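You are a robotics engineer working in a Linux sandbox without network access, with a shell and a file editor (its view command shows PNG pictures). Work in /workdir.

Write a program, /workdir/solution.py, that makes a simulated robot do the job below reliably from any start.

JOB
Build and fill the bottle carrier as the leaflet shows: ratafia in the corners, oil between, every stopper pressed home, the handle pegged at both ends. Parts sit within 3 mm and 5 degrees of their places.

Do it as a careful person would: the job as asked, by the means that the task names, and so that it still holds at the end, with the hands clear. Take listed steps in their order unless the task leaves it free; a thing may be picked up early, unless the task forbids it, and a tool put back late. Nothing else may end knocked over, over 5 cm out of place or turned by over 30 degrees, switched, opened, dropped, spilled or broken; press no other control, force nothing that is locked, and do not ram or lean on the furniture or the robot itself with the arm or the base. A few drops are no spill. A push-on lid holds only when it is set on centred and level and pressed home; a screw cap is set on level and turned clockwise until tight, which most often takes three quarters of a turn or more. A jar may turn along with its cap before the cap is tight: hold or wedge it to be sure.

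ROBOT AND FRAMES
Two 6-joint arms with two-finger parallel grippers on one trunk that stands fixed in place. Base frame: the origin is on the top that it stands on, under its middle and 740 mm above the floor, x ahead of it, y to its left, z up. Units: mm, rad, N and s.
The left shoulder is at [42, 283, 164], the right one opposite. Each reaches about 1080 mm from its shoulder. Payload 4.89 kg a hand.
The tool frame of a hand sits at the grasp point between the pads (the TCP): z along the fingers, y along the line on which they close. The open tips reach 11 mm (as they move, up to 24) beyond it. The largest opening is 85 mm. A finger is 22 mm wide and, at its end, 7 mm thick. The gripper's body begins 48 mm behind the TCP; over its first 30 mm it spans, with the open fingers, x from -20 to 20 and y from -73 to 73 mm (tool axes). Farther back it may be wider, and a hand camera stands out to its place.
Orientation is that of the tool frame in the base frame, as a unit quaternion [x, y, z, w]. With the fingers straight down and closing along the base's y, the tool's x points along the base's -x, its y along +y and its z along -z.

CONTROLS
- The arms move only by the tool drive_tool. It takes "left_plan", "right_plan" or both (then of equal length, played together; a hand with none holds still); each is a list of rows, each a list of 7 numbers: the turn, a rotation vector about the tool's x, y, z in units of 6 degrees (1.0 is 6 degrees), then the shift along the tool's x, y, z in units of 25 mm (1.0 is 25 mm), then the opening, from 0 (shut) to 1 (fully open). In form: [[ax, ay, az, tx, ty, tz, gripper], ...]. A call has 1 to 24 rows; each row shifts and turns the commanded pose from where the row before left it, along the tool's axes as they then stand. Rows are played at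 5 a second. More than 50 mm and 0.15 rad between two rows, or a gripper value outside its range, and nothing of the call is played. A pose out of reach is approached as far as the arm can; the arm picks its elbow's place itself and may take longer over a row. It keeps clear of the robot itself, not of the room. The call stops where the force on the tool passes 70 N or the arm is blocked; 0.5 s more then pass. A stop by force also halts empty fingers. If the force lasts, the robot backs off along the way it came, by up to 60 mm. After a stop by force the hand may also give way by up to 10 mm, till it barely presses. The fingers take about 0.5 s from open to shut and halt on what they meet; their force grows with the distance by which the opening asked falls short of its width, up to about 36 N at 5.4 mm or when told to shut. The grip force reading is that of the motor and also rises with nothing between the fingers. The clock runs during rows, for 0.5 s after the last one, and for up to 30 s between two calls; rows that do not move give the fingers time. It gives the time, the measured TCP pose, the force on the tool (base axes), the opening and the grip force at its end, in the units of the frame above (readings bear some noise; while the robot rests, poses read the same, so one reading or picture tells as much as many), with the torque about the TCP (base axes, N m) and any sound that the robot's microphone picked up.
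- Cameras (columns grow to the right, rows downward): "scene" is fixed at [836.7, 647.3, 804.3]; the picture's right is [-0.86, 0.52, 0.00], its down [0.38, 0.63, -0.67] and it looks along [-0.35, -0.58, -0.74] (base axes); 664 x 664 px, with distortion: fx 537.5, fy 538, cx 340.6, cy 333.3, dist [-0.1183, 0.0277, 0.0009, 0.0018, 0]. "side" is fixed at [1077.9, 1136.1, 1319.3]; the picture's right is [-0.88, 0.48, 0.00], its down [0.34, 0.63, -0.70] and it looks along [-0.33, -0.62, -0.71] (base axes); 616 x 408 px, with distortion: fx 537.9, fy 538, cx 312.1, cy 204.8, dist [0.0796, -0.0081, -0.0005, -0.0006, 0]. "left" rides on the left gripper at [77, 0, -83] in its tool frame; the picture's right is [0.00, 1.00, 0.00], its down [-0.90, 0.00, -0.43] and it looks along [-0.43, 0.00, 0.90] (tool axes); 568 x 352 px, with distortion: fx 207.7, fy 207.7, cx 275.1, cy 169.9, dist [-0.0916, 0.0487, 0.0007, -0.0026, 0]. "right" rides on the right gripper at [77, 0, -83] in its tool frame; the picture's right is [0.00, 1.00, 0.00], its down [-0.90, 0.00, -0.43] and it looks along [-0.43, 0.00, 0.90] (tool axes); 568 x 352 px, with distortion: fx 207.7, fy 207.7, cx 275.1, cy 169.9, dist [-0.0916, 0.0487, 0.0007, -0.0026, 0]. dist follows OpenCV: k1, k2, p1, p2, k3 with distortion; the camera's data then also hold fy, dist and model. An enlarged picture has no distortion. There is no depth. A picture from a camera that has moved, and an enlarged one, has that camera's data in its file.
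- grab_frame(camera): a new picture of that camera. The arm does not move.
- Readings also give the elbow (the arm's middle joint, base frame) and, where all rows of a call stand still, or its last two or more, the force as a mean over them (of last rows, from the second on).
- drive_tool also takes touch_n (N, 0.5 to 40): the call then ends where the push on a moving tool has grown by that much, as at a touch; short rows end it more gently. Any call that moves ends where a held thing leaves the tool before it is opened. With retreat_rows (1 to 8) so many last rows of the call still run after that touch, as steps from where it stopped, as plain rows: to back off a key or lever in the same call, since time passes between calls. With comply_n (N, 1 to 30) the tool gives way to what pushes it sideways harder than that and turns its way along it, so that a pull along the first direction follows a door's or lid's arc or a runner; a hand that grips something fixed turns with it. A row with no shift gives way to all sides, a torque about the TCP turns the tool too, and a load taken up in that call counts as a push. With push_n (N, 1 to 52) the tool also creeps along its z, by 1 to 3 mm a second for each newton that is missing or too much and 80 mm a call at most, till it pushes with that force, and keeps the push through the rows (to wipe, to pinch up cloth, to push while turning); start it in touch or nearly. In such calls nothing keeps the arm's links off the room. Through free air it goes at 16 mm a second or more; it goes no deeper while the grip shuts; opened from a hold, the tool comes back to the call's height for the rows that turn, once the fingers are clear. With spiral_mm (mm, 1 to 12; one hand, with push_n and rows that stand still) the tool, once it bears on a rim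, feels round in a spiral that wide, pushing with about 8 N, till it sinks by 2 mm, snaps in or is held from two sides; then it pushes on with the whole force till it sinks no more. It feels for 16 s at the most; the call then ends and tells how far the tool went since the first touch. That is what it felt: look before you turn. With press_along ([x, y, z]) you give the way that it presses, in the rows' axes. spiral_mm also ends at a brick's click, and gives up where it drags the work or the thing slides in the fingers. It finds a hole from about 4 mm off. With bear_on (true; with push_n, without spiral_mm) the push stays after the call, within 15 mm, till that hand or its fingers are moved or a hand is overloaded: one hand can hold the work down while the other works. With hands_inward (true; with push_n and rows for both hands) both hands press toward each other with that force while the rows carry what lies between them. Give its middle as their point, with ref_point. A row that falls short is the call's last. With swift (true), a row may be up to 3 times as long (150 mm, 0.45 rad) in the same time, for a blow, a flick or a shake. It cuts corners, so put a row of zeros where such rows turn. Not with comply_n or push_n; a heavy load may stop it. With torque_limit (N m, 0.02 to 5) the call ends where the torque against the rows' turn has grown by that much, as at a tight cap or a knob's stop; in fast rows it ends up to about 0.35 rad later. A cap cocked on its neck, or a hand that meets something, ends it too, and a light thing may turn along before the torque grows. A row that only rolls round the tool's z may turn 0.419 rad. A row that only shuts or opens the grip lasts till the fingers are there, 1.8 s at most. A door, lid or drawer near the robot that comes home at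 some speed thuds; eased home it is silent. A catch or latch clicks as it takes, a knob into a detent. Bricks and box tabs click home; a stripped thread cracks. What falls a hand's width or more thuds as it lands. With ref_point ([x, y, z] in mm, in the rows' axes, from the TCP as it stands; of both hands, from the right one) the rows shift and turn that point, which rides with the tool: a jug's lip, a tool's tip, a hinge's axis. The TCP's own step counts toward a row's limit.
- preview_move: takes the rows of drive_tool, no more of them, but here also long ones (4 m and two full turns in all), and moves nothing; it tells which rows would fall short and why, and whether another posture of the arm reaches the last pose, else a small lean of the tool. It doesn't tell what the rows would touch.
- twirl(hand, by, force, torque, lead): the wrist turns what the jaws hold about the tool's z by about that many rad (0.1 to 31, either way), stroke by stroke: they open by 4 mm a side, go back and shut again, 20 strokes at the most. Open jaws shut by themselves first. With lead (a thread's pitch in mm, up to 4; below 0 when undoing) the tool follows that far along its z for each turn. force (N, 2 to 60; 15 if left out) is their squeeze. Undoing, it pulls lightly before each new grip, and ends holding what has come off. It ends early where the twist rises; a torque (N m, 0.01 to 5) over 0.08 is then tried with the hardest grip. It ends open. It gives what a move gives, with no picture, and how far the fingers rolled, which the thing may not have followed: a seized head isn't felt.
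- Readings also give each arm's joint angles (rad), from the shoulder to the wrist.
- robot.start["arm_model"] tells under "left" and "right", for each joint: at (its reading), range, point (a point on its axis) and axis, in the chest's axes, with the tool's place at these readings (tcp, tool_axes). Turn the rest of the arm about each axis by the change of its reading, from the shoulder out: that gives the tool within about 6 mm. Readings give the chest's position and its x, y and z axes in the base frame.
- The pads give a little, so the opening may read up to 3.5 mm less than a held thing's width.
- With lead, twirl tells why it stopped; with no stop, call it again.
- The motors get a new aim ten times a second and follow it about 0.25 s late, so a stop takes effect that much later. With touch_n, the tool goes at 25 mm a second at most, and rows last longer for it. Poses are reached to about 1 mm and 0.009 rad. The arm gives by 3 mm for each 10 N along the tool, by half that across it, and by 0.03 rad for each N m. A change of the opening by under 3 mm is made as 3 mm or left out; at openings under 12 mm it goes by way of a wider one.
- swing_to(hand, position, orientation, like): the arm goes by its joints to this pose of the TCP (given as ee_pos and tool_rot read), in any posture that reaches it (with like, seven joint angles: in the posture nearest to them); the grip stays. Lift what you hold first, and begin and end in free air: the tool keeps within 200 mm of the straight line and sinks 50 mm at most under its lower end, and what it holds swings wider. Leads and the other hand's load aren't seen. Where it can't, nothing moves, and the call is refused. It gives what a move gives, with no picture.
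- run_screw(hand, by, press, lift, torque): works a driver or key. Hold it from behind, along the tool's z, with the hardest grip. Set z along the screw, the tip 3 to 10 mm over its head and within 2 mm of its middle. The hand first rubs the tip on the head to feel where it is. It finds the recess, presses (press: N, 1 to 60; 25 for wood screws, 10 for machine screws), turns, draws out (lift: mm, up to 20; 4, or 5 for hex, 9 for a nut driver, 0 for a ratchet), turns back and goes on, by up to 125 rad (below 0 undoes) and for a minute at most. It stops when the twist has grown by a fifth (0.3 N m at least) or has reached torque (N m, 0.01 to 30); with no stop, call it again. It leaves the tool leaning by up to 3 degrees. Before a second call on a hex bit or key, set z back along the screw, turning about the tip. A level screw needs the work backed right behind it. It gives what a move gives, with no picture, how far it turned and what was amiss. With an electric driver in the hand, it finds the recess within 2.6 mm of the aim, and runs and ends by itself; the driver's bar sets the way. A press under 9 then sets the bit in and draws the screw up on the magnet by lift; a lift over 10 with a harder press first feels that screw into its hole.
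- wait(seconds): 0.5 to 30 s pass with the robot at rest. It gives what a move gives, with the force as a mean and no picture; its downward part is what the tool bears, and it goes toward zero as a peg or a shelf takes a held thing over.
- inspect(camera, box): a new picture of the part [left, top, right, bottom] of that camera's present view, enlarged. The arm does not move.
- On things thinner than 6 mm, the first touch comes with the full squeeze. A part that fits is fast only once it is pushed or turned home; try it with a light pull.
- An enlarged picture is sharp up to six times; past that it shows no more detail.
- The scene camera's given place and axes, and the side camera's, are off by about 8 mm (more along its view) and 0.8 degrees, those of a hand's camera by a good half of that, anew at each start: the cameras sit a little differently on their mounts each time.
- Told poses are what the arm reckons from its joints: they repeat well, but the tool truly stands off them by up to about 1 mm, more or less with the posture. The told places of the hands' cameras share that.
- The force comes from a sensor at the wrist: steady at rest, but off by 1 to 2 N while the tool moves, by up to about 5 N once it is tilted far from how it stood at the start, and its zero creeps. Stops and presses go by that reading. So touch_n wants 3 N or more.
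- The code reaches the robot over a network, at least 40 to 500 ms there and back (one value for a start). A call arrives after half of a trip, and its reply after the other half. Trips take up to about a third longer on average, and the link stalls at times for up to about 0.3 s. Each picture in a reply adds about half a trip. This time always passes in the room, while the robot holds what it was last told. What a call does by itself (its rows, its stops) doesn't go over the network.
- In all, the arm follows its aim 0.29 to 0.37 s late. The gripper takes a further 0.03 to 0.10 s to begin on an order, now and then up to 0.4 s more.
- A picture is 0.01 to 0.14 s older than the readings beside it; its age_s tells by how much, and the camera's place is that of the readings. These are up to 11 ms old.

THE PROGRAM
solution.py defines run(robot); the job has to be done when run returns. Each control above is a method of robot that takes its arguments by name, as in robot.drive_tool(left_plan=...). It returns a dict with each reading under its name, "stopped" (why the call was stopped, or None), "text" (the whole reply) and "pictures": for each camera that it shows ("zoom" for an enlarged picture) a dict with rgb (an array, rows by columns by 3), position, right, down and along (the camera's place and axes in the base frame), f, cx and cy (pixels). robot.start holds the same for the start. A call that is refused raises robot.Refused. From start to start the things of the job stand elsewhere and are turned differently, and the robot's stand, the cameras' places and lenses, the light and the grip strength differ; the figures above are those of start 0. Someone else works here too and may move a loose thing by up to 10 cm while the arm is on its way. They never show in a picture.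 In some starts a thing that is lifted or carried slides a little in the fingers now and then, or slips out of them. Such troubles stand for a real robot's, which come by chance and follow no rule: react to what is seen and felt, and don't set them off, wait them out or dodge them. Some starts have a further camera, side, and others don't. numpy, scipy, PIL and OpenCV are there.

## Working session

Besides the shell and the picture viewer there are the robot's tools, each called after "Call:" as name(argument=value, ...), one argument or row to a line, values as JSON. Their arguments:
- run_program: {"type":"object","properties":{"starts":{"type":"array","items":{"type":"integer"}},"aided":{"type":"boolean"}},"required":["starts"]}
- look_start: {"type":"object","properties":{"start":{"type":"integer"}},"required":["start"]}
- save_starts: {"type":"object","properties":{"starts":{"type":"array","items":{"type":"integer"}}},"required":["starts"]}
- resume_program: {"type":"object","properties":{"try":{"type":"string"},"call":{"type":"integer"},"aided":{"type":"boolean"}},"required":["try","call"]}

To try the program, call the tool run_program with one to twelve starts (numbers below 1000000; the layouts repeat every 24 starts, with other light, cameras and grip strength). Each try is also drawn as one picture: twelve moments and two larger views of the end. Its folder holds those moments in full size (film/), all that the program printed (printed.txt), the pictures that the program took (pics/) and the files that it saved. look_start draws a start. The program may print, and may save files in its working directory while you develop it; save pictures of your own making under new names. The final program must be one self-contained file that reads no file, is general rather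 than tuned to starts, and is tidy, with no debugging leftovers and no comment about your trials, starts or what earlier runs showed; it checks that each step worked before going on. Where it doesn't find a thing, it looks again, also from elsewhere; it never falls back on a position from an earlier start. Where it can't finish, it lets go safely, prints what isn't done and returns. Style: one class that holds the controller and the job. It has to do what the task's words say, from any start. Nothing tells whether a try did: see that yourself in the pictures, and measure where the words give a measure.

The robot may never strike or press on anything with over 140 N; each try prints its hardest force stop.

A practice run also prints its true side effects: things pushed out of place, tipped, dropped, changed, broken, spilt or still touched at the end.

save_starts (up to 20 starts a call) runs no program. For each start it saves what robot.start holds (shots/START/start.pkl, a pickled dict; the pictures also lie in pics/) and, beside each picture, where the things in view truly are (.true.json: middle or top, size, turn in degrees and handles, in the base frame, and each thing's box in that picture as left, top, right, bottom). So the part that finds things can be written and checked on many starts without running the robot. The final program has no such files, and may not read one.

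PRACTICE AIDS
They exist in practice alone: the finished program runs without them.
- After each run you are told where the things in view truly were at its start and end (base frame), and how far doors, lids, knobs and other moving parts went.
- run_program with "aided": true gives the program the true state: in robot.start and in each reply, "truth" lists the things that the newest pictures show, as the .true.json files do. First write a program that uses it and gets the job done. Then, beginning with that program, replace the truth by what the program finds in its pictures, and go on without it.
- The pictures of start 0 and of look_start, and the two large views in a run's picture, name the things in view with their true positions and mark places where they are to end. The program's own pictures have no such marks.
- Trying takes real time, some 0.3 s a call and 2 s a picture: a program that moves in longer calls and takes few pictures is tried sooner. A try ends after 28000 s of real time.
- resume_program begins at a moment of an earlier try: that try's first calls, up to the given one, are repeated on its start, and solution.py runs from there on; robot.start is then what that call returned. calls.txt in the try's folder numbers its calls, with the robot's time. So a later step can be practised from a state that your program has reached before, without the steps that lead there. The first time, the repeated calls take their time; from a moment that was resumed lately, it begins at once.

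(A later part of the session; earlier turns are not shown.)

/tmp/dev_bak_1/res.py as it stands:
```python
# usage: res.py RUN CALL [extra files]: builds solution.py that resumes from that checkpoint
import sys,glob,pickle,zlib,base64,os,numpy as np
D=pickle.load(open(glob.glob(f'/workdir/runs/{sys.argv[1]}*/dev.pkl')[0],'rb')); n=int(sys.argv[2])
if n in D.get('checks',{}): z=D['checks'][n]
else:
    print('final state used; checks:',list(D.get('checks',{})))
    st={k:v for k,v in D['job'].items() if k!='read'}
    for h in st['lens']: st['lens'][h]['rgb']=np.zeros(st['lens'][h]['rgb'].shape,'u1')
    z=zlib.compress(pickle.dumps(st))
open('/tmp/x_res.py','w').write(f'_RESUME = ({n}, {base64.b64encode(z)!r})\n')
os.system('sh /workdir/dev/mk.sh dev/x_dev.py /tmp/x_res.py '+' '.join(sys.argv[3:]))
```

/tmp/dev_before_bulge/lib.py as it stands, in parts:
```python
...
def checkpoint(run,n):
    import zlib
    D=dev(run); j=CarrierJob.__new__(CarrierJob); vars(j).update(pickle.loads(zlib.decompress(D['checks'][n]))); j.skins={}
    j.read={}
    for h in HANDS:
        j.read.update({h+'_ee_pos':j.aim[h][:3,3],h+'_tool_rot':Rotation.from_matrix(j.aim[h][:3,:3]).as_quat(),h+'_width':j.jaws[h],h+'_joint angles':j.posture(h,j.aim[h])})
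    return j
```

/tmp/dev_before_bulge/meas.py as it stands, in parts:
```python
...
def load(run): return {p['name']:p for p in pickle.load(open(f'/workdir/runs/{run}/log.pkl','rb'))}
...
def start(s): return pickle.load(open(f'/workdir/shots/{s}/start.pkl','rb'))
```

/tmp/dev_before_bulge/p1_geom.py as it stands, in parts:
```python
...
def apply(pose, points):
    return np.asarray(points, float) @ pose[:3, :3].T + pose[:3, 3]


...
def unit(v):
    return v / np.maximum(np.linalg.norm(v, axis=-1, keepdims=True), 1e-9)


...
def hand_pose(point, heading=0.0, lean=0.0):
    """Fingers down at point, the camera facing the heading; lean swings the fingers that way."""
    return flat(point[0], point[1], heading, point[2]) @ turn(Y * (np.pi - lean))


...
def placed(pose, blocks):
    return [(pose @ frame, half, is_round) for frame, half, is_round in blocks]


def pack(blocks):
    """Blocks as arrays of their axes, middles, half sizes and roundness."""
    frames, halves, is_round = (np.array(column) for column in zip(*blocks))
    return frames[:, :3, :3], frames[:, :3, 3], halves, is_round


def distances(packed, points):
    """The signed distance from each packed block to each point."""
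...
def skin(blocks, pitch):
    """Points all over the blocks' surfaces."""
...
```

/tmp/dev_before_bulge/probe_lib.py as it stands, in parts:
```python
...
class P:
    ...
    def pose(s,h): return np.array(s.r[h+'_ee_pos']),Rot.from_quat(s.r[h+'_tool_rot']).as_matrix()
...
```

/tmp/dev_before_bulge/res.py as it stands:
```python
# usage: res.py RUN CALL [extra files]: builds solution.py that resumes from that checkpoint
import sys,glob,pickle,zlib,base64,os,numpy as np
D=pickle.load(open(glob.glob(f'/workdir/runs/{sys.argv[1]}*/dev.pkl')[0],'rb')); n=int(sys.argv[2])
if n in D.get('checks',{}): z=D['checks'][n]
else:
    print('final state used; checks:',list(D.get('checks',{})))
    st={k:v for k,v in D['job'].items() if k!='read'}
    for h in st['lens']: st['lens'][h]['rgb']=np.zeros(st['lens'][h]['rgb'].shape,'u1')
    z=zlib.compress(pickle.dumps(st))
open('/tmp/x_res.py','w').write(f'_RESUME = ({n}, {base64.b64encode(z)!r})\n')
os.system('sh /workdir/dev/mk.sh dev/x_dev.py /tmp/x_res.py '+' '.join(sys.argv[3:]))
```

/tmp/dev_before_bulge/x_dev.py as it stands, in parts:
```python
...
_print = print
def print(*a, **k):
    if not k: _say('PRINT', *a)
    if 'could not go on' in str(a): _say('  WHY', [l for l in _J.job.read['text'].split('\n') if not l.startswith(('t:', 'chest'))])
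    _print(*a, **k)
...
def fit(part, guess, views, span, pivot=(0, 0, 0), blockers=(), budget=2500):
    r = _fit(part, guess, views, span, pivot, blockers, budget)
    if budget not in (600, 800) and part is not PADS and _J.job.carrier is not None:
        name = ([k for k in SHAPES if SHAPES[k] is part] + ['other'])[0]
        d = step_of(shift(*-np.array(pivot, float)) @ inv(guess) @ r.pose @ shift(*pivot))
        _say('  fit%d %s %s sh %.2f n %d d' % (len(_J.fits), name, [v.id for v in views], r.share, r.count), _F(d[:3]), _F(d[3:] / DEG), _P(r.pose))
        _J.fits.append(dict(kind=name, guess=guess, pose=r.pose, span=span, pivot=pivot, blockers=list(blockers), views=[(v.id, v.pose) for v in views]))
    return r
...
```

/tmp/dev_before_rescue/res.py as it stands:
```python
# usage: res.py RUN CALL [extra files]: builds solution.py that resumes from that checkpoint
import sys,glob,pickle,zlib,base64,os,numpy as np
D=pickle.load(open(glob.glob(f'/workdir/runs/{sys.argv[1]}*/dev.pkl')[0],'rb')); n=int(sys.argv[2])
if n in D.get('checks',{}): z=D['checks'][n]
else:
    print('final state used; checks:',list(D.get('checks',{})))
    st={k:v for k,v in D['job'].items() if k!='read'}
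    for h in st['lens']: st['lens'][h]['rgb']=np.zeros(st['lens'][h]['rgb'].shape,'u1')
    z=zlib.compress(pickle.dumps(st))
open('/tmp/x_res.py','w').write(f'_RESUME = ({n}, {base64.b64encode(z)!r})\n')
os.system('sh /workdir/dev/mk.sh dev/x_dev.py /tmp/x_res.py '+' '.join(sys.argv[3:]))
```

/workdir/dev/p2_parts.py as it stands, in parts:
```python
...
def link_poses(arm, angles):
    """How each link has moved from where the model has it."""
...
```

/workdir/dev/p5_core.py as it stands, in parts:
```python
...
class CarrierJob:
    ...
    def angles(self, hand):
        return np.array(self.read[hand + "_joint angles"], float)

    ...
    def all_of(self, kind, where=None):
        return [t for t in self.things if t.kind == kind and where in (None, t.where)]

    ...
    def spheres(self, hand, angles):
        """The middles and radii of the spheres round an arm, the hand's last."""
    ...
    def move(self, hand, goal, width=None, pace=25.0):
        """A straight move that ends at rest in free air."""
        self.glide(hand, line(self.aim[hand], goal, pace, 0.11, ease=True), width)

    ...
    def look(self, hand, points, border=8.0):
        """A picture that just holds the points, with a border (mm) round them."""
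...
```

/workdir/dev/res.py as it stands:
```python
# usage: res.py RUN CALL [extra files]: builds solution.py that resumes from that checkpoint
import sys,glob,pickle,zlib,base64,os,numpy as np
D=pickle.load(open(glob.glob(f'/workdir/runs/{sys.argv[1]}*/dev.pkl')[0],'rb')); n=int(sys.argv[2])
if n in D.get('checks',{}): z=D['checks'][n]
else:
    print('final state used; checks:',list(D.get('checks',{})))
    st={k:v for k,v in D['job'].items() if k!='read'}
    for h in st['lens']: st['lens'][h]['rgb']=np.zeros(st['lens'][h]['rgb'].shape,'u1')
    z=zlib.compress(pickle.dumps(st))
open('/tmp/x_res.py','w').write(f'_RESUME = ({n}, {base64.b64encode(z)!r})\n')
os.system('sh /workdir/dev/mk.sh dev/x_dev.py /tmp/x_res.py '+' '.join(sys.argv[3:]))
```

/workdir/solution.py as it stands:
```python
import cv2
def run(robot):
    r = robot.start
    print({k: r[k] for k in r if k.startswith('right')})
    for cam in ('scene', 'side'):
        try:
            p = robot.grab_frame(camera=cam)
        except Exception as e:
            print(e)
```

```bash
cd /workdir; cat > /tmp/p_probe.py <<'E'
def _patch(j):
    def work():
        h = j.all_of('handle')[0]; blocks = placed(h.pose, SHAPES['handle'].blocks); p0 = h.pose.copy()
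        for y in (-320, -345, -360, -370, -378, -385, -392, -399):
            goal = hand_pose([277, y, 290], -16.3 * DEG)
            j.go('right', goal, 50) if y == -320 else j.move('right', goal, pace=3)
            v = j.look('right', apply(p0, SHAPES['handle'].skin), 12)
            r = fit(SHAPES['handle'], p0, [v], [12, 12, 0, 7 * DEG, 0, 5 * DEG])
            m, rad = j.spheres('right', j.angles('right')); d = (distances(pack(blocks), m).min(0) - rad)[:-6]
            top = lambda p: apply(p, np.array([[89, 0, 175.], [-89, 0, 175.]]))
            _print(y, j.angles('right')[:2], 'room %.1f' % d.min(), 'sh %.2f' % r.share, (top(r.pose) - top(p0)).round(1).tolist(), [k for k in j.read if 'leant' in k])
    j.work = work
E
python3 dev/res.py 047_start159 532 /tmp/p_probe.py
```

```text
2120 solution.py
```

Call:
resume_program(
  try="047_start159",
  call=532,
)

```text
start 159: the program ran to its end; ended at 1441 s after 16 calls; force stops 0; side effects: bc handle is still touched; picture: runs/049_start159/film.png
truly, at the start (base frame, mm): wooden bottle carrier middle [190.0, 0.0, 29.0], turned -90.0 degrees; long divider middle [331.0, 218.0, 37.0], turned -72.0 degrees; short divider middle [245.0, 191.0, 37.0], turned -72.0 degrees; short divider middle [288.0, 205.0, 37.0], turned -72.0 degrees; small ratafia bottle middle [62.0, 181.0, 63.0], turned -112.0 degrees; small oil bottle middle [141.0, 147.0, 63.0], turned -22.0 degrees; small ratafia bottle middle [167.0, 336.0, 63.0], turned -52.0 degrees; small ratafia bottle middle [168.0, -140.0, 63.0], turned -97.0 degrees; small oil bottle middle [142.0, -238.0, 63.0], turned -36.0 degrees; small ratafia bottle middle [21.0, -182.0, 63.0], turned -86.0 degrees; carrier handle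 middle [277.0, -398.0, 100.0], turned -16.0 degrees; handle peg middle [71.0, 58.0, 9.0], turned -55.0 degrees; handle peg middle [91.0, -111.0, 9.0], turned -119.0 degrees; cork stopper middle [315.0, -149.0, 21.0], turned -112.0 degrees; cork stopper middle [297.0, -194.0, 21.0], turned -112.0 degrees; cork stopper middle [279.0, -238.0, 21.0], turned -112.0 degrees
truly, at the end (base frame, mm): wooden bottle carrier middle [208.0, -1.0, 29.0], turned -91.0 degrees; long divider middle [209.0, -2.0, 31.0], turned -90.0 degrees; short divider middle [208.0, -28.0, 31.0], turned -1.0 degrees; short divider middle [209.0, 25.0, 31.0], turned -1.0 degrees; small ratafia bottle middle [237.0, 52.0, 69.0], turned -143.0 degrees; small oil bottle middle [234.0, 0.0, 69.0], turned 7.0 degrees; small ratafia bottle middle [234.0, -54.0, 69.0], turned 7.0 degrees; small ratafia bottle middle [183.0, 51.0, 69.0], turned -68.0 degrees; small oil bottle middle [182.0, -1.0, 69.0], turned 57.0 degrees; small ratafia bottle middle [181.0, -53.0, 69.0], turned -86.0 degrees; carrier handle middle [278.0, -403.0, 100.0], turned -16.0 degrees; handle peg middle [71.0, 58.0, 9.0], turned -55.0 degrees; handle peg middle [91.0, -111.0, 9.0], turned -119.0 degrees; cork stopper middle [234.0, -54.0, 132.0], turned -113.0 degrees; cork stopper middle [237.0, 52.0, 132.0], turned -85.0 degrees; cork stopper middle [234.0, 0.0, 132.0], turned -113.0 degrees
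-320 [-0.164 -0.756] room 55.0 sh 0.94 [[-0.3, 0.3, -0.0], [-0.3, 0.4, -0.0]] []
-345 [-0.291 -0.785] room 46.8 sh 0.89 [[-0.1, 0.3, -0.0], [0.0, 0.7, -0.0]] []
-360 [-0.368 -0.801] room 39.3 sh 0.86 [[-0.2, 0.2, -0.0], [-0.1, 0.6, -0.0]] []
-370 [-0.415 -0.803] room 34.3 sh 0.94 [[0.1, 0.4, -0.0], [0.2, 0.7, 0.0]] []
-378 [-0.456 -0.806] room 30.0 sh 0.99 [[0.1, 0.3, -0.0], [0.1, 0.4, -0.0]] []
-385 [-0.492 -0.812] room 26.2 sh 0.88 [[0.2, 0.4, -0.0], [0.2, 0.5, -0.1]] []
-392 [-0.531 -0.824] room 22.2 sh 0.84 [[0.1, 0.2, -0.0], [0.1, 0.2, -0.0]] []
-399 [-0.567 -0.826] room 18.2 sh 0.90 [[0.0, -6.6, -0.0], [0.0, -6.6, -0.0]] []
```

```bash
cd /workdir; cat > /tmp/q2.py <<'E'
exec(open('/workdir/dev/lib.py').read())
j=checkpoint('047_start159',532)
h=j.all_of('handle')[0]; arm=j.arms['right']
pts=apply(h.pose,skin(SHAPES['handle'].blocks,3))
ang=np.array([-0.54,-0.825,0,2.2,1.4,1.57,-0.28])
L=link_poses(arm,ang)[1]
p=arm.points; aside=unit(p[1]-p[0]); elbow=p[3]+aside*131; u=unit(elbow-p[1]); n=np.cross(aside,u)
loc=(apply(inv(L),pts)-p[1])@np.array([aside,u,n]).T
r=np.hypot(loc[:,1],loc[:,2])
for a0 in range(-100,110,10):
    m=(loc[:,0]>=a0)&(loc[:,0]<a0+10)
    if m.any(): k=np.flatnonzero(m)[r[m].argmin()]; print(a0,loc[k].round(),r[k].round(1),pts[k].round())
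E
OMP_NUM_THREADS=1 python3 /tmp/q2.py; grep -rn "leant" runs/*/log.txt | cut -c1-150 | awk -F: '{print $1}' | uniq -c; ls runs | sed -n '/^04[0-6]/p'
```

```text
-50 [-42. -65.  59.] 88.0 [ 184. -383.  163.]
-40 [-32. -63.  57.] 85.2 [ 188. -372.  163.]
-30 [-21. -61.  55.] 82.4 [ 191. -362.  163.]
-20 [-20. -65.  59.] 87.6 [ 196. -363.  163.]
-10 [-10. -92.  98.] 134.5 [ 241. -379.  174.]
0 [   0. -120.  124.] 172.0 [ 278. -390.  174.]
10 [  11. -149.  151.] 212.5 [ 318. -401.  174.]
20 [  20. -177.  177.] 250.1 [ 356. -412.  174.]
      1 runs/013_start3/log.txt
      2 runs/024_start0/log.txt
      2 runs/027_start20/log.txt
     18 runs/028_start0/log.txt
      4 runs/033_start49/log.txt
      2 runs/033_start63/log.txt
     15 runs/035_start49/log.txt
      2 runs/038_start87/log.txt
      2 runs/039_start135/log.txt
      3 runs/045_start13/log.txt
     24 runs/046_start0/log.txt
     24 runs/046_start13/log.txt
040_start72
041_start4
042_start4
043_start13
044_start87
045_start13
046_start0
046_start13
```

```bash
cd /workdir; cat runs/046_start0/printed.txt | cut -c1-220 | head -30; cat runs/046_start13/printed.txt | cut -c1-220 | head -30; grep -h "leant" runs/013_start3/log.txt runs/024_start0/log.txt runs/027_start20/log.txt runs/033_start*/log.txt runs/038_start87/log.txt runs/045_start13/log.txt | cut -c1-140; tail -40 runs/046_start0/solution.py | cut -c1-200 | grep -v "^_RESUME"
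```

```text
 974.6 #429   EXTRA the right upper arm leant on something, up to 131 N 
 551.9 #275   EXTRA the right upper arm leant on something, up to 78 N 
 553.4 #276   EXTRA the right upper arm leant on something, up to 99 N 
 111.7 #45   EXTRA the right forearm leant on something, up to 55 N 
 113.8 #46   EXTRA the right forearm leant on something, up to 79 N 
1415.2 #563   EXTRA the right forearm leant on something, up to 82 N 
1509.3 #596   EXTRA the right forearm leant on something, up to 79 N 
1606.2 #630   EXTRA the right forearm leant on something, up to 83 N 
1705.7 #666   EXTRA the right forearm leant on something, up to 82 N 
1005.2 #416   EXTRA the right upper arm leant on something, up to 4 N 
1007.4 #417   EXTRA the right upper arm leant on something, up to 6 N 
 322.5 #128   EXTRA the right upper arm leant on something, up to 5 N 
 324.7 #129   EXTRA the right upper arm leant on something, up to 5 N 
 840.5 #338   WHY ['left_ee_pos: [410.3, 256.3, 510.0]', 'left_tool_rot: [-0.001, 1.0, -0.002, 0.0]', 'left_force: [0.8, 0.4, -0.5]', 'left_
 840.5 #338   WHY ['left_ee_pos: [410.3, 256.3, 510.0]', 'left_tool_rot: [-0.001, 1.0, -0.002, 0.0]', 'left_force: [0.8, 0.4, -0.5]', 'left_
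 843.9 #339   EXTRA the right upper arm leant on something, up to 48 N 
        if '_patch' in globals(): _patch(j)
        _skip = set() if '_SURVEY' in globals() else {'lift_hands', 'survey'}
        for name in list(_skip):
            setattr(j, name, lambda name=name: delattr(j, name))
    else:
        j = _J.job = CarrierJob(_Robot(robot))
    try:
        j.work()
    except Exception:
        _say(_tb.format_exc()); _print(_tb.format_exc()[-500:])
    _pk.dump(dict(checks=_J.checks, fits=_J.fits, views=_J.views, things=j.things, mount=j.mount, table=j.table, job={k: v for k, v in vars(j).items() if k not in ('robot', 'skins', 'lift_hands', 'sur

def _work(s):
    s.clear_part = lambda hand, poses: poses
    for hand in HANDS:
        s.move(hand, shift(z=HIGH - s.aim[hand][2, 3]) @ s.aim[hand]); s.move(hand, s.home(hand))
    for hand in HANDS[::-1]:
        arm = s.arms[hand]
        for tilt in (0.2, -0.04, -0.25, -0.5):
            def pose(b):
                e = 1.15 - 0.85 * tilt
                return link_poses(arm, np.array([b, tilt, 0, e, e + tilt, 1.571, b]))[-1] @ arm.tool
            b = 0.1
            try:
                s.move(hand, pose(b))
                while b < 0.95:
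                    m, r = s.spheres(hand, s.angles(hand)); k = np.flatnonzero(arm.links == 1)
                    low = k[(m[k, 2] > 230) & (m[k, 2] < 330)]
                    near = (m[low, 0].min() - 50 < -72) or b > 0.7
                    b += 0.008 if near else 0.06
                    s.drive(hand, [pose(b)] * 2)
                    if 'leant' in s.read['text']: break
            except Trouble as e: _say('T', e)
            m, r = s.spheres(hand, s.angles(hand)); k = np.flatnonzero(arm.links <= 1)
            _say('SILL', hand, tilt, _F(s.angles(hand)[:2], 3), [l for l in s.read['text'].split('\n') if 'leant' in l or 'reach' in l], _P(s.tool(hand)))
            _say('   ', ' '.join('%.0f@%.0f' % (x, z) for x, z in m[k][:, [0, 2]][5:]))
            s.aim[hand] = s.tool(hand)
            s.move(hand, pose(b - 0.15)); s.move(hand, pose(0.1))
        s.move(hand, s.home(hand))
CarrierJob.work = _work
```

```bash
cd /workdir; grep -A1 SILL runs/046_start0/log.txt | grep -v "^--" | cut -c1-230; grep -A1 SILL runs/046_start13/log.txt | grep SILL | cut -c1-200; grep -B6 -A3 "leant" runs/038_start87/log.txt | cut -c1-170 | head -20; python3 - <<'E'
import pickle,numpy as np
s=pickle.load(open('/workdir/shots/0/start.pkl','rb'))
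for h in ('left','right'):
    m=s['arm_model'][h]; print(h,np.round(m['at'],3),np.round(m['point'],1).tolist(),np.round(m['axis'],3).tolist())
E
```

```text
  53.5 #37 SILL right 0.2 [0.871 0.201] ['the right upper arm leant on something, up to 74 N'] (309.5 84.9 487.6|-180.0 t0.2)
  53.5 #37     60@184 60@164 40@164 20@164 -0@164 -20@164 -41@164 -61@164 -45@164 -42@192 -38@220 -35@247 -31@275 -27@303 -24@331 -20@358 -16@386 -13@414 -9@442 -5@469 -2@497 2@525 6@553 9@580
  95.2 #67 SILL right -0.04 [0.784 -0.040] ['the right upper arm leant on something, up to 21 N'] (276.9 -14.4 508.3|180.0 t0.0)
  95.2 #67     60@184 60@164 42@164 23@164 4@164 -14@164 -33@164 -51@164 -37@164 -38@192 -39@221 -40@249 -41@277 -41@306 -42@334 -43@362 -44@391 -45@419 -45@447 -46@475 -47@504 -48@532 -49@560 -49@589
 165.8 #122 SILL right -0.25 [0.723 -0.251] ['the right upper arm leant on something, up to 45 N'] (231.3 -90.5 506.7|179.9 t0.0)
 165.8 #122     60@184 60@164 43@164 25@164 8@164 -10@164 -27@164 -44@164 -31@164 -37@191 -42@219 -47@246 -52@274 -58@301 -63@329 -68@356 -73@384 -79@411 -84@438 -89@466 -95@493 -100@521 -105@548 -110@576
 188.1 #137 SILL right -0.5 [0.194 -0.499] ['the right upper arm leant on something, up to 22 N'] (270.8 -241.9 481.5|179.9 t0.1)
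 188.1 #137     60@184 60@164 55@164 50@164 45@164 40@164 35@164 30@164 33@164 20@189 7@214 -6@239 -20@264 -33@288 -46@313 -60@338 -73@363 -86@388 -100@413 -113@438 -126@463 -139@487 -153@512 -166@537
 236.4 #173 SILL left 0.2 [0.873 0.202] ['the left upper arm leant on something, up to 52 N'] (309.5 -85.7 487.9|-179.9 t0.0)
 236.4 #173     60@184 60@164 40@164 20@164 -0@164 -21@164 -41@164 -61@164 -46@164 -42@192 -38@220 -35@247 -31@275 -27@303 -24@331 -20@358 -16@386 -13@414 -9@442 -5@469 -2@497 2@525 6@553 9@580
 279.5 #204 SILL left -0.04 [0.785 -0.040] ['the left upper arm leant on something, up to 82 N'] (276.6 14.0 507.4|-179.7 t0.1)
 279.5 #204     60@184 60@164 41@164 23@164 4@164 -14@164 -33@164 -52@164 -37@164 -38@192 -39@221 -40@249 -41@277 -41@306 -42@334 -43@362 -44@391 -45@419 -45@447 -46@475 -47@504 -48@532 -49@560 -49@589
 350.1 #259 SILL left -0.25 [0.723 -0.246] ['the left upper arm leant on something, up to 35 N'] (231.5 89.9 507.7|-179.8 t0.2)
 350.1 #259     60@184 60@164 43@164 25@164 8@164 -10@164 -27@164 -44@164 -31@164 -36@191 -42@219 -47@246 -52@274 -57@301 -62@329 -67@356 -73@384 -78@411 -83@439 -88@466 -93@494 -98@521 -104@549 -109@576
 372.3 #274 SILL left -0.5 [0.195 -0.497] ['the left upper arm leant on something, up to 21 N'] (271.3 241.5 481.0|179.8 t0.1)
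 372.3 #274     60@184 60@164 55@164 50@164 45@164 40@164 35@164 29@164 33@164 20@189 7@214 -6@239 -20@264 -33@289 -46@313 -59@338 -73@363 -86@388 -99@413 -112@438 -126@463 -139@488 -152@513 -165@538
  51.0 #37 SILL right 0.2 [0.871 0.199] ['the right upper arm leant on something, up to 73 N'] (309.3 84.7 487.4|-180.0 t0.2)
  91.2 #68 SILL right -0.04 [0.785 -0.040] ['the right upper arm leant on something, up to 83 N'] (276.1 -13.9 507.8|179.7 t0.2)
 157.2 #123 SILL right -0.25 [0.724 -0.246] ['the right upper arm leant on something, up to 62 N'] (232.1 -89.9 507.7|179.7 t0.2)
 178.4 #138 SILL right -0.5 [0.194 -0.499] ['the right upper arm leant on something, up to 24 N'] (270.7 -241.7 480.5|-179.9 t0.2)
 223.7 #174 SILL left 0.2 [0.871 0.201] ['the left upper arm leant on something, up to 81 N'] (310.0 -85.2 487.5|180.0 t0.1)
 262.8 #204 SILL left -0.04 [0.784 -0.040] ['the left upper arm leant on something, up to 32 N'] (277.3 14.4 508.4|-179.9 t0.0)
 329.1 #259 SILL left -0.25 [0.721 -0.250] ['the left upper arm leant on something, up to 70 N'] (231.6 90.3 506.5|-179.8 t0.1)
 348.8 #273 SILL left -0.5 [0.185 -0.501] ['the left upper arm leant on something, up to 5 N'] (271.6 243.9 480.9|179.7 t0.0)
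 313.2 #123   drive right {} w 50 -> 50.1 (168.6 -138.8 239.0|-150.2 t0.2) F [0.6 1.2 -1.2]  
 316.1 #125   fit9 handle [27] sh 0.82 n 172 d [-0.6 -0.1 -0.4] [-1.1 0.0 0.2] (278.5 -398.0 11.6|164.0 t1.1)
 318.7 #126   settle  [0.42 -0.45 0.97] [-0.35 0.24 -0.13]
 320.9 #127   drive right {'touch_n': 6} w None -> 50.1 (278.2 -401.0 184.5|163.9 t0.9) F [1.1 0.7 0.4]  
 320.9 #127   settle  [0.57 -0.28 0.68] [-0.24 0.22 -0.13]
 322.5 #128   drive right {} w 0 -> 18.0 (278.6 -402.5 185.0|164.9 t0.8) F [2.4 -3.4 1.9]  
 322.5 #128   EXTRA the right upper arm leant on something, up to 5 N 
 324.7 #129   EXTRA the right upper arm leant on something, up to 5 N 
 324.7 #129 CHECK
 324.7 #129 DROP handle 0 (277.4 -397.4 46.4|164.1 t1.2)
 326.4 #130   drive right {} w 50 -> 50.4 (277.7 -401.1 219.3|164.0 t0.9) F [1.4 1.0 -1.0]  
left [ 0.133 -0.286  0.     1.818  1.532  1.57   0.133] [[60.0, 420.0, 0.0], [41.7, 283.2, 0.0], [41.7, 283.2, 0.0], [-59.8, 429.0, 407.8], [328.5, 377.0, 423.0], [311.6, 251.2, 423.0], [410.7, 237.9, 323.0]] [[0.0, 0.0, -1.0], [0.133, 0.991, 0.0], [0.0, 0.0, 0.0], [0.133, 0.991, 0.0], [-0.133, -0.991, 0.0], [0.991, -0.133, -0.0], [0.0, 0.0, 1.0]]
right [0.007 0.255 0.    1.473 1.728 1.57  0.006] [[60.0, -420.0, 0.0], [59.0, -282.0, 0.0], [59.0, -282.0, 0.0], [167.2, -412.3, 411.3], [554.3, -409.6, 349.9], [553.4, -282.6, 349.9], [653.4, -281.8, 249.9]] [[0.0, 0.0, 1.0], [-0.007, 1.0, 0.0], [0.0, 0.0, 0.0], [-0.007, 1.0, 0.0], [0.007, -1.0, 0.0], [-1.0, -0.007, 0.0], [-0.0, 0.001, -1.0]]
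```

```bash
cd /workdir; cat dev/p4_search.py
```

```text
# ---------------------------------------------------------------- searching the table

TABLE = np.array([[-60.0, -600.0], [740.0, 600.0]])


def level_grid(corners, z, pitch):
    return np.stack(np.meshgrid(*(np.arange(a, b, pitch) for a, b in corners.T), [z], indexing="ij"), -1)[:, :, 0]


def tints(view):
    """A picture's colours as log ratios to the bare table's, which is the greenest large area in it."""
    if not hasattr(view, "tints"):
        logs = np.log(view.rgb.astype(np.float32) + 8)
        pixels = project(view, level_grid(TABLE, 0, 8))
        colours = sample(logs, pixels)[in_picture(view, pixels)]
        warmth = colours[:, 0] - colours[:, 1]
        view.tints = logs - np.median(colours[abs(warmth - np.percentile(warmth, 20)) < 0.06], axis=0)
    return view.tints


def uncovered_tints(view, blocks=()):
    """A picture's tints, infinite where its blockers or the blocks stand."""
    image = tints(view).copy()
    for block in view.blockers + list(blocks):
        corners = skin([block], 15 if block[2] else np.inf)
        if apply(inv(view.pose), corners)[:, 2].min() > 5:
            cv2.fillConvexPoly(image, cv2.convexHull(project(view, corners).astype(np.int32)), (np.inf,) * 3)
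    return image


def colours_of(tint):
    """How light, how warm and how yellow tints are; those that are not known count as the table's."""
    red, green, blue = np.moveaxis(np.nan_to_num(tint, posinf=0), -1, 0)
    return Bag(light=red, warm=red - green, yellow=green - blue)


def colours_at(views, points):
    """The colours in which most of the views show a grid of points."""
    images, strips = [uncovered_tints(view) for view in views], []
    for strip in np.array_split(points, len(points) // 40 + 1):
        pixels = [project(view, strip) for view in views]
        layers = np.sort(np.stack([np.where(in_picture(view, at)[..., None], sample(image, at), np.inf)
                                   for view, image, at in zip(views, images, pixels)], -1))
        count = np.isfinite(layers).sum(axis=-1, keepdims=True)
        strips.append(sum(np.take_along_axis(layers, k, -1) for k in (np.maximum(count - 1, 0) // 2, count // 2)) / 2)
    return colours_of(np.vstack(strips)[..., 0])


def ramp(value, low, high):
    return np.clip((value - low) / (high - low), 0, 1)


def pale_wood(c):
    return np.maximum(c.light + c.warm, -0.2) * ramp(c.yellow, 0.7, 0.45) * ramp(c.warm, 0.0, 0.25)


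def brown(c):
    return 2.2 * np.clip(c.warm, 0, 0.42) * ramp(c.light, 0.7, 0.5) * ramp(c.yellow, 0.5, 0.3)


def paper(c):
    return ramp(c.light, 0.1, 0.6) * ramp(c.warm, 0.4, 0.3) * ramp(c.yellow, 0.4, 0.2)


def lightness(c):
    return np.clip(c.light, -2, 0.3) + 2


def dots(*corners, count=12):
    """Points along the path through the corners."""
    corners = np.array(corners, float)
    return np.vstack([np.linspace(a, b, count, endpoint=len(corners) == 2) for a, b in zip(corners, corners[1:])])


def outline_dots(x, y, count=8):
    return dots((x, y), (-x, y), (-x, -y), (x, -y), (x, y), count=count)


def arc(radius, start=0.0, length=2 * np.pi):
    angles = start + np.linspace(0, length, 10, endpoint=False)
    return radius * np.c_[np.cos(angles), np.sin(angles)]


def half_arcs(radius):
    return [arc(radius, k * np.pi / 2, np.pi) for k in range(4)]


def sign(colour, z, base, period, on, off, pitch=2.0):
    """How a part whose origin is at height base shows at height z: spots with the colour, and spots without."""
    return Bag(colour=colour, z=z, base=base, period=period, on=on, off=off, pitch=pitch)


def bar_sign(z, base, half, gap):
    on = [dots((0, 0), (s * (half - 24), 0), count=6) for s in SIDES]
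    on += [dots((s * (half - 22), 0), (s * (half - 3), 0), count=5) for s in SIDES]
    off = [dots((-half, s * gap), (half, s * gap)) for s in SIDES]
    off.append(np.vstack([dots((s * (half + 6), 0), (s * (half + 13), 0), count=3) for s in SIDES]))
    return sign(pale_wood, z, base, np.pi, on, off)


SIGNS = {
    "leaflet": sign(paper, 4, 0, 2 * np.pi, [dots((-7, 0), (-7, s * 202)) for s in SIDES],
                    [dots((7, -200), (7, 200), count=20)] + [dots((-5, s * 218), (-20, s * 232), count=4) for s in SIDES], 4),
    "carrier": sign(pale_wood, RIM, 0, np.pi, [outline_dots(81, 54.5)], [outline_dots(92, 65.5)]),
    "handle": bar_sign(176, 12, 92, 20),
    "long divider": bar_sign(60, 12, 76, 10),
    "short divider": bar_sign(60, 12, 50, 10),
    "cork": sign(pale_wood, 34, 6, 0, [arc(4), arc(10)], half_arcs(19)),
    "bottle": sign(lightness, BOTTLE_HEIGHT - 1, 0, 0, half_arcs(10.5), [arc(2), arc(5.5)], 1.5),
    "peg": sign(brown, 12, 9, 2 * np.pi, [outline_dots(6, 6, 2), dots((11, 0), (25, 0), count=5)],
                [dots((15, 10), (30, 10), (38, 0), (30, -10), (15, -10), count=3),
                 dots((8, 16), (-16, 16), (-16, -16), (8, -16), count=4)], 1.5),
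}


def table_top(views):
    """The outline of the table, as far as the views show it."""
    grid = level_grid(TABLE, 0, 6)
    colours = colours_at(views, grid)
    bare = (colours.warm < 0.08) & (abs(colours.yellow) < 0.12) & (abs(colours.light) < 0.6) & (colours.light != 0)
    return cv2.convexHull(grid[ndimage.binary_opening(bare, iterations=3)][:, :2].astype(np.float32))


def within(outline, point):
    """How far a point lies inside an outline."""
    return cv2.pointPolygonTest(outline, (float(point[0]), float(point[1])), True)


def spots(kind, views, corners, table, known, most):
    """The poses on the table, outside of the known blocks, at which the views look most like a part."""
    look = SIGNS[kind]
    grid = level_grid(corners, look.z, look.pitch)
    plan = look.colour(colours_at(views, grid)).astype(np.float32)
    on_table = cv2.fillConvexPoly(np.zeros(plan.shape, np.uint8), ((table - corners[0]) / look.pitch).astype(np.int32)[..., ::-1], 1)
    anchors, stride = np.flatnonzero((plan > 0.3) & (on_table > 0)), (plan.shape[1], 1)
    reach = max(np.linalg.norm(region, axis=1).max() for region in look.on) / look.pitch
    rows = []
    for yaw in np.linspace(0, look.period, int(look.period * reach / 1.3) + 1, endpoint=False):
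        regions = [np.round(region @ turn(Z * yaw)[:2, :2].T / look.pitch).astype(int) @ stride for region in look.on + look.off]
        middles, weakest, strongest = anchors - regions[0][0], np.full(len(anchors), np.inf), np.zeros(len(anchors))
        for k, region in enumerate(regions):
            mean = sum(plan.take(middles + offset, mode="clip") for offset in region) / len(region)
            weakest, strongest = (np.minimum(weakest, mean), strongest) if k < len(look.on) else (weakest, np.maximum(strongest, mean))
            keep = weakest - strongest > 0.3
            middles, weakest, strongest = middles[keep], weakest[keep], strongest[keep]
        rows.append(np.c_[grid.reshape(-1, 3).take(middles, axis=0, mode="clip")[:, :2], np.full(len(middles), yaw), weakest - strongest])
    rows, found = np.vstack(rows), []
    while len(rows) and len(found) < most:
        x, y, yaw, score = rows[rows[:, 3].argmax()]
        rows = rows[np.hypot(rows[:, 0] - x, rows[:, 1] - y) > 24]
        if within(table, (x, y)) > 5 and distance_to(known, np.array([[x, y, z] for z in (4, 30, 60)])).min() > 5:
            found.append((flat(x, y, yaw, look.base), score))
    return found


def holds_oil(views, bottle):
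    points = apply(bottle, level_grid(np.array([[-6, -6], [7, 7]]), 75, 3))
    return np.median(colours_at(views, points).yellow) > 0.5


def best_views(views, pose, most=5):
    """The views that show a place from nearest by."""
    point = pose[:3, 3] + Z * 40
    showing = [view for view in views if in_picture(view, project(view, point), 15)
               and not hidden(view.pose[:3, 3], point[None], view.blockers)[0]]
    return sorted(showing, key=lambda view: np.linalg.norm(view.pose[:3, 3] - point))[:most]


def find(kind, views, corners, table, known, most, least):
    """The poses of up to so many parts of a kind that have at least that merit, the likeliest first."""
    found = []
    for pose, score in spots(kind, views, corners, table, known, most + 3):
        seen_in = best_views(views, pose)
        if seen_in:
            spin = 4 * DEG * (SIGNS[kind].period > 0) * (1 + 2 * (kind == "peg"))
            result = fit(SHAPES[kind], pose, seen_in, [6, 6, 0, 0, 0, spin], blockers=known, budget=600)
            found.append((score * (result.share * result.count / (result.count + 50 * result.share + 1)) ** 2, result.pose))
    return [pose for merit, pose in sorted(found, key=lambda item: -item[0])[:most] if merit > least]


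# ---------------------------------------------------------------- searching for a part that has fallen

def evidence(kind, view, table, known):
    """A picture that is 1 where a part's colour shows, -1 on the bare table, and 0 off it or where known blocks stand."""
    tint = uncovered_tints(view, known)
    colours = colours_of(tint)
    value = 1.15 * ramp(SIGNS[kind].colour(colours), 0.45, 0.7) - 0.85 * ramp(colours.warm, 0.25, 0.12) - 0.15
    border = np.c_[dots(*table[:, 0], table[0, 0]), np.zeros(12 * len(table))]
    border = border[apply(inv(view.pose), border)[:, 2] > 50]
    top = cv2.fillConvexPoly(np.zeros(value.shape, np.uint8), cv2.convexHull(project(view, border).astype(np.int32)), 1)
    return np.pad((value * top * np.isfinite(tint[..., 0]))[1:-1, 1:-1], 1).astype(np.float32)


def clouds(kind, views, table, known):
    """Sets of points above the table that the views agree to show in a part's colour, the largest first."""
    grid = np.array([level_grid(TABLE, z, 5) for z in np.arange(4, SHAPES[kind].skin[:, 2].max() + 35, 8)])
    votes, voters = np.zeros((2,) + grid.shape[:-1])
    for view in views:
        vote = sample(evidence(kind, view, table, known), project(view, grid))
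        votes, voters = votes + vote, voters + abs(vote)
    labels, _ = ndimage.label((votes > 2.5) & (votes > 0.7 * voters), np.ones((3, 3, 3)))
    found = [grid[cells] for cells in ndimage.value_indices(labels, ignore_value=0).values()]
    found = [cloud for cloud in found if len(cloud) > 5 and within(table, cloud.mean(axis=0)) > 0]
    return sorted(found, key=len, reverse=True)


def surface(part, count, dice):
    """Points spread evenly over a part's surface, and their normals."""
    points = dice.uniform(part.skin.min(axis=0), part.skin.max(axis=0), (100 * count, 3))
    points = points[abs(distance_to(part.blocks, points) + 0.5) < 0.5][:count]
    slopes = [distance_to(part.blocks, points + step) - distance_to(part.blocks, points - step) for step in np.eye(3) / 10]
    return points, unit(np.stack(slopes, -1))


def scatter(kind, points, cloud, count, dice):
    """Turns and places that put one of the points into the cloud; in most, the part rests square on the table or in a holder."""
    square = np.arange(count) % 4 > 0
    turns = Rotation.from_rotvec(Z * dice.uniform(0, 2 * np.pi, (count, 1))) * Rotation.create_group("O")[dice.integers(24, size=count)]
    turns = np.where(square[:, None, None], turns.as_matrix(), Rotation.from_quat(dice.normal(size=(count, 4))).as_matrix())
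    turned = points @ turns.transpose(0, 2, 1)
    places = dice.choice(cloud, count) - turned[np.arange(count), dice.integers(len(points), size=count)]
    places[square, 2] = (dice.choice([0, SIGNS[kind].base], count) - turned[..., 2].min(axis=1))[square]
    return turns, places


def trace(kind, views, table, known, cloud):
    """The pose, anyhow about the cloud, in which a part fills its colour's patch in the views; as fit gives it."""
    part, dice = SHAPES[kind], np.random.default_rng(0)
    points, normals = surface(part, 150, dice)
    middle, size = (points.min(axis=0) + points.max(axis=0)) / 2, np.linalg.norm(points.std(axis=0))
    images = [evidence(kind, view, table, known) for view in views]
    gaps = [ndimage.distance_transform_edt(image < 0.4) * np.linalg.norm(view.pose[:3, 3] - cloud[0]) / view.f
            for view, image in zip(views, images)]

    def filling(turns, places, reach):
        at = (points - middle) @ turns.transpose(0, 2, 1) + places[:, None]
        score = np.minimum(at[..., 2].min(axis=1) + 2, 0) / 50
        for view, image, away in zip(views, images, gaps):
            near = np.where(image == 0, 0, np.maximum(2 * np.exp(-away / reach) - 1, image)).astype(np.float32)
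            facing = abs((unit(places - view.pose[:3, 3])[:, None] @ turns)[:, 0] @ normals.T)
            score += (facing * sample(near, project(view, at))).sum(axis=1) / facing.sum(axis=1) / len(views)
        return score

    turns, places = scatter(kind, points - middle, cloud, 1200, dice)
    for stride in np.geomspace(size / 3, 0.6, 30):
        steps = dice.normal(size=(len(turns), 8, 6)) * stride * np.linspace(0, 1, 8)[:, None]
        turns = Rotation.from_rotvec(steps[..., 3:].reshape(-1, 3) / size).as_matrix() @ turns.repeat(8, axis=0)
        places = (places[:, None] + steps[..., :3]).reshape(-1, 3)
        scores = filling(turns, places, 0.3 + stride).reshape(-1, 8)
        best = (8 * np.arange(len(scores)) + scores.argmax(axis=1))[np.argsort(-scores.max(axis=1))]
        turns, places = turns[best[:len(best) * 7 // 8]], places[best[:len(best) * 7 // 8]]

    def fitted(about_middle):
        result = fit(part, about_middle @ shift(*-middle), views, [2.5] * 3 + [3 / size] * 3, middle, known, 800)
        result.merit = result.share * filling(result.pose[None, :3, :3], apply(result.pose, middle)[None], 0.3)[0]
        return result

    guesses = [nudge(np.r_[place, rotvec]) for place, rotvec in zip(places, Rotation.from_matrix(turns).as_rotvec())]
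    results = sorted(map(fitted, guesses), key=lambda result: -result.merit)[:2]
    results += [fitted(result.pose @ shift(*middle) @ turn(axis * np.pi)) for result in results for axis in (X, Y, Z)]
    best = max(results, key=lambda result: result.merit)
    best.pose = at_rest(kind, best.pose)
    return best


def at_rest(kind, pose):
    """A pose that looks the same: the best way up, and level with the table if it is nearly so."""
    axis, step = {"cork": (Z, 2), "peg": (X, 90)}.get(kind, (Z, 180))
    pose = max((pose @ turn(axis * spin * DEG) for spin in range(0, 360, step)), key=lambda at: at[2, 0] + at[2, 2])
    points, up = SHAPES[kind].skin, pose[2, :3]
    middle, tilt = points.mean(axis=0), np.cross(np.round(up), up)
    level = pose @ shift(*middle) @ turn(tilt) @ shift(*-middle)
    height = apply(level, points)[:, 2].min()
    return shift(z=-height) @ level if abs(up).max() > np.cos(5 * DEG) and abs(height) < 3 else pose
```

```bash
cd /workdir; cat dev/p1_geom.py; cat /tmp/mkpatch.py
```

```text
"""Builds and fills the bottle carrier: dividers, bottles, stoppers, handle, pegs.

Lengths are in mm, angles in rad, forces in N. A pose is a 4 x 4 matrix.
"""
import heapq
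from itertools import islice
from types import SimpleNamespace as Bag

import cv2
import numpy as np
from scipy import ndimage, optimize
from scipy.spatial.transform import Rotation

X, Y, Z = np.eye(3)
DEG = np.pi / 180
HANDS = ("left", "right")


# ---------------------------------------------------------------- poses

def shift(x=0.0, y=0.0, z=0.0):
    pose = np.eye(4)
    pose[:3, 3] = x, y, z
    return pose


def turn(rotvec):
    pose = np.eye(4)
    pose[:3, :3] = cv2.Rodrigues(np.asarray(rotvec, float))[0]
    return pose


def nudge(step):
    """The pose of a step [shift, rotation vector]."""
    return shift(*step[:3]) @ turn(step[3:])


def step_of(pose):
    return np.r_[pose[:3, 3], Rotation.from_matrix(pose[:3, :3]).as_rotvec()]


def inv(pose):
    back = np.eye(4)
    back[:3, :3] = pose[:3, :3].T
    back[:3, 3] = -pose[:3, :3].T @ pose[:3, 3]
    return back


def apply(pose, points):
    return np.asarray(points, float) @ pose[:3, :3].T + pose[:3, 3]


def flat(x, y, yaw=0.0, z=0.0):
    return shift(x, y, z) @ turn(Z * yaw)


def yaw_of(pose):
    return np.arctan2(pose[1, 0], pose[0, 0])


def tilt_of(pose):
    return np.arccos(np.clip(abs(pose[2, 2]), 0, 1))


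def askew(pose):
    return pose[2, 2] < np.cos(8 * DEG)


def wrap(angle, period=2 * np.pi):
    return (angle + period / 2) % period - period / 2


def unit(v):
    return v / np.maximum(np.linalg.norm(v, axis=-1, keepdims=True), 1e-9)


def apart(a, b):
    """The distance of two poses, seen from above."""
    return np.linalg.norm(a[:2, 3] - b[:2, 3])


def unlike(a, b):
    """How much two poses differ, a turn counting as the way of a point 100 mm out."""
    step = step_of(inv(a) @ b)
    return np.linalg.norm(step[:3]) + 100 * np.linalg.norm(step[3:])


def hand_pose(point, heading=0.0, lean=0.0):
    """Fingers down at point, the camera facing the heading; lean swings the fingers that way."""
    return flat(point[0], point[1], heading, point[2]) @ turn(Y * (np.pi - lean))


def heading_of(tool):
    return np.arctan2(-tool[0, 1], tool[1, 1])


CAMERA = shift(77, 0, -83) @ turn(Y * -25.5 * DEG) @ turn(Z * np.pi / 2)


def camera_pose(picture):
    axes = np.array([picture[k] for k in ("right", "down", "along")], float).T
    u, _, vt = np.linalg.svd(axes)
    pose = shift(*picture["position"])
    pose[:3, :3] = u @ vt
    return pose


# ---------------------------------------------------------------- solids

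def block(x0, x1, y0, y1, z0, z1):
    """A box: the pose of its middle, its half sizes, and that it is not round."""
    lo, hi = np.array([x0, y0, z0], float), np.array([x1, y1, z1], float)
    return shift(*(lo + hi) / 2), abs(hi - lo) / 2, False


def drum(radius, z0, z1):
    return block(-radius, radius, -radius, radius, z0, z1)[:2] + (True,)


def placed(pose, blocks):
    return [(pose @ frame, half, is_round) for frame, half, is_round in blocks]


def pack(blocks):
    """Blocks as arrays of their axes, middles, half sizes and roundness."""
    frames, halves, is_round = (np.array(column) for column in zip(*blocks))
    return frames[:, :3, :3], frames[:, :3, 3], halves, is_round


def distances(packed, points):
    """The signed distance from each packed block to each point."""
    axes, middles, halves, is_round = packed
    local = abs((points[None] - middles[:, None]) @ axes)
    local[is_round, :, :2] = np.linalg.norm(local[is_round, :, :2], axis=2, keepdims=True) * [1, 0]
    out = local - halves[:, None]
    return np.linalg.norm(np.maximum(out, 0), axis=2) + np.minimum(out.max(axis=2), 0)


def distance_to(blocks, points):
    return distances(pack(blocks), points).min(axis=0)


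def gap(some, others):
    """The least distance between two sets of spheres, each given as middles and radii."""
    return (np.linalg.norm(some[0][:, None] - others[0], axis=2) - some[1][:, None] - others[1]).min()


def hidden(eye, points, blocks):
    """Which of the points lie behind a block."""
    if not blocks or not len(points):
        return np.zeros(len(points), bool)
    axes, middles, halves, is_round = pack(blocks)
    origin = (eye - middles)[:, None] @ axes
    way = unit(points - eye)[None] @ axes
    way[abs(way) < 1e-9] = 1e-9
    a, b = (-halves[:, None] - origin) / way, (halves[:, None] - origin) / way
    enter, leave = np.minimum(a, b), np.maximum(a, b)
    o, w = origin[is_round, :, :2], way[is_round, :, :2]
    nearest = -(o * w).sum(2) / (w * w).sum(2)
    room = halves[is_round, :1] ** 2 - ((o + w * nearest[..., None]) ** 2).sum(2)
    chord = np.sqrt(np.maximum(room, 0) / (w * w).sum(2))
    enter[is_round, :, :2], leave[is_round, :, :2] = (nearest - chord)[..., None], (nearest + chord)[..., None]
    enter, leave = enter.max(axis=2), leave.min(axis=2)
    return ((leave > enter + 0.5) & (leave > 5) & (enter < np.linalg.norm(points - eye, axis=1) - 2)).any(axis=0)


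def skin(blocks, pitch):
    """Points all over the blocks' surfaces."""
    points = []
    for frame, half, is_round in blocks:
        ticks = [np.linspace(-1, 1, int(2 * h / pitch) + 2) for h in half]
        grid = np.stack(np.meshgrid(*ticks), -1).reshape(-1, 3)
        grid = grid[abs(grid).max(axis=1) > 0.999]
        if is_round:
            grid[:, :2] = unit(grid[:, :2]) * abs(grid[:, :2]).max(axis=1, keepdims=True)
        points.append(apply(frame, grid * half))
    return np.vstack(points)


# ---------------------------------------------------------------- edges
# An edge sample is a row: point, direction, the normals of its two faces, and
# whether it shows also where both faces are seen.

def ridge(a, b, normal1, normal2, pitch, sharp=True):
    a, b = np.asarray(a, float), np.asarray(b, float)
    count = max(1, round(np.linalg.norm(b - a) / pitch))
    points = a + (b - a) * ((np.arange(count) + 0.5) / count)[:, None]
    return np.c_[points, np.tile(np.r_[unit(b - a), normal1, normal2, sharp], (count, 1))]


def edges_of(blocks, pitch):
    """The outer edges of blocks that are joined to one body."""
    rows = []
    for frame, half, _ in blocks:
        for along, first, second in ((X, Z, Y), (Y, Z, X), (Z, X, Y)):
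            for n1, n2 in ((first * i, second * j) for i in (1, -1) for j in (1, -1)):
                middle = frame[:3, 3] + (n1 + n2) * half
                n1, n2 = (n2, n1) if n1[2] < 0 else (n1, n2)
                rows.append(ridge(middle - along * half, middle + along * half, n1, n2, pitch, n1[2] > 0))
    rows = np.vstack(rows)
    aside = (rows[:, 6:9] - rows[:, 9:12]) * 0.3
    return rows[(distance_to(blocks, rows[:, :3] + aside) > 0) & (distance_to(blocks, rows[:, :3] - aside) > 0)]


def lathe(profile, pitch, sharp=(), facets=48):
    """The edges of a profile [(radius, z), ...], listed from below, that is turned about z."""
    profile = np.array(profile, float)
    slopes = unit(np.diff(profile, axis=0))
    normals = np.c_[slopes[:, 1], np.zeros(len(slopes)), -slopes[:, 0]]
    points = np.c_[profile[:, 0], np.zeros(len(profile)), profile[:, 1]]
    half = turn(Z * np.pi / facets)[:3, :3]
    rows = [ridge(points[i], points[i + 1], half @ n, half.T @ n, pitch, False)
            for i, n in enumerate(normals) if abs(n[2]) < 0.6]
    rows += [np.r_[points[i], Y, normals[i], normals[i - 1], i in sharp][None] for i in range(1, len(normals))]
    return np.vstack([moved(turn(Z * 2 * np.pi * k / facets), np.vstack(rows)) for k in range(facets)])


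def ring(radius, facets=48):
    """The edge of a hole in a face that looks along z."""
    row = np.r_[X * radius, Y, Z, -X, True][None]
    return np.vstack([moved(turn(Z * 2 * np.pi * k / facets), row) for k in range(facets)])


def moved(pose, edges):
    turned = (edges[:, :12].reshape(-1, 4, 3) @ pose[:3, :3].T).reshape(-1, 12)
    return np.c_[turned[:, :3] + pose[:3, 3], turned[:, 3:], edges[:, 12]]


import sys,glob,pickle,zlib,base64
D=pickle.load(open(glob.glob(f'/workdir/runs/{sys.argv[1]}*/dev.pkl')[0],'rb'))
n=sorted(k for k in D['checks'] if k>0)[0]
st=pickle.loads(zlib.decompress(D['checks'][n]))
things=st['things']
for t in things:
    if t.where=='hand': t.where='table'
    vars(t).pop('grasp',None)
blob=base64.b64encode(zlib.compress(pickle.dumps([t for t in things if t.kind!='carrier'])))
open('/tmp/patch.py','w').write(f'''_SURVEY = True
def _patch(j):
    j.upset = set(HOLDERS)
    j.things = [j.carrier] + _pk.loads(_zl.decompress(_b64.b64decode({blob!r})))
'''+("CarrierJob.build = lambda s: None\n" if len(sys.argv)>2 else ""))
```

```bash
cd /workdir; cat runs/03[3-9]*/log.txt runs/047*/log.txt | grep -E " fit[0-9]+ carrier" | awk '{print $9}' | sort -n | awk '{a[NR]=$1} END{print NR; for(i=1;i<=40;i++) printf "%s ",a[i]; print ""; print a[int(NR*.02)],a[int(NR*.05)],a[int(NR*.5)]}'
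python3 - <<'E'
import glob,re,collections
st=collections.defaultdict(collections.Counter)
for f in sorted(glob.glob('/workdir/runs/03[3-9]*/log.txt')+glob.glob('/workdir/runs/047*/log.txt')):
    kind=None; seq=''
    for l in open(f):
        m=re.search(r'PICK \w+ ([a-z ]+?) \(',l)
        if m:
            if kind and seq: st[kind][seq]+=1
            kind=m.group(1); seq=''
        if 'SPIRAL' in l: seq+='s'
        if '  settle' in l and kind and 'divider' in kind+'' and False: seq+='.'
        if "'touch_n': 4}" in l: seq+='t'
        if 'slide_in' in l: seq+='Y' if 'True' in l else 'N'
    if kind and seq: st[kind][seq]+=1
for k in st: print(k,dict(st[k]))
E
```

```text
1099
14 14 16 16 17 17 18 19 32 66 68 69 88 88 95 105 114 124 124 128 134 142 150 150 151 155 155 164 166 167 169 170 172 176 183 183 184 185 187 187 
134 192 353
carrier {'t': 17}
long divider {'tY': 29, 'tsstssNtsstssNtY': 1, 'tsY': 4, 'tsstssNtY': 1}
short divider {'tY': 52, 'tsY': 13, 'tssY': 2, 'tsstssY': 1, 'tsstssNtsY': 1}
bottle {'tY': 176, 't': 6, 'ttttNttttNttttNttttNttttNtY': 1, 'tYt': 22, 'tYtt': 2, 'ttttNttttNttttNttttNttttNttttNt': 1}
cork {'tYt': 181, 'ttYt': 1, 'tttYt': 1, 'ts': 1, 't': 2}
handle {'t': 6, 'tY': 24, 'tsY': 3, 'tsstssNtsstssNtsstssNtsstssNtsstssNtsstssNttssY': 1}
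peg {'tY': 50, 't': 54, 'ttY': 1, 'tttttNtY': 1}
```

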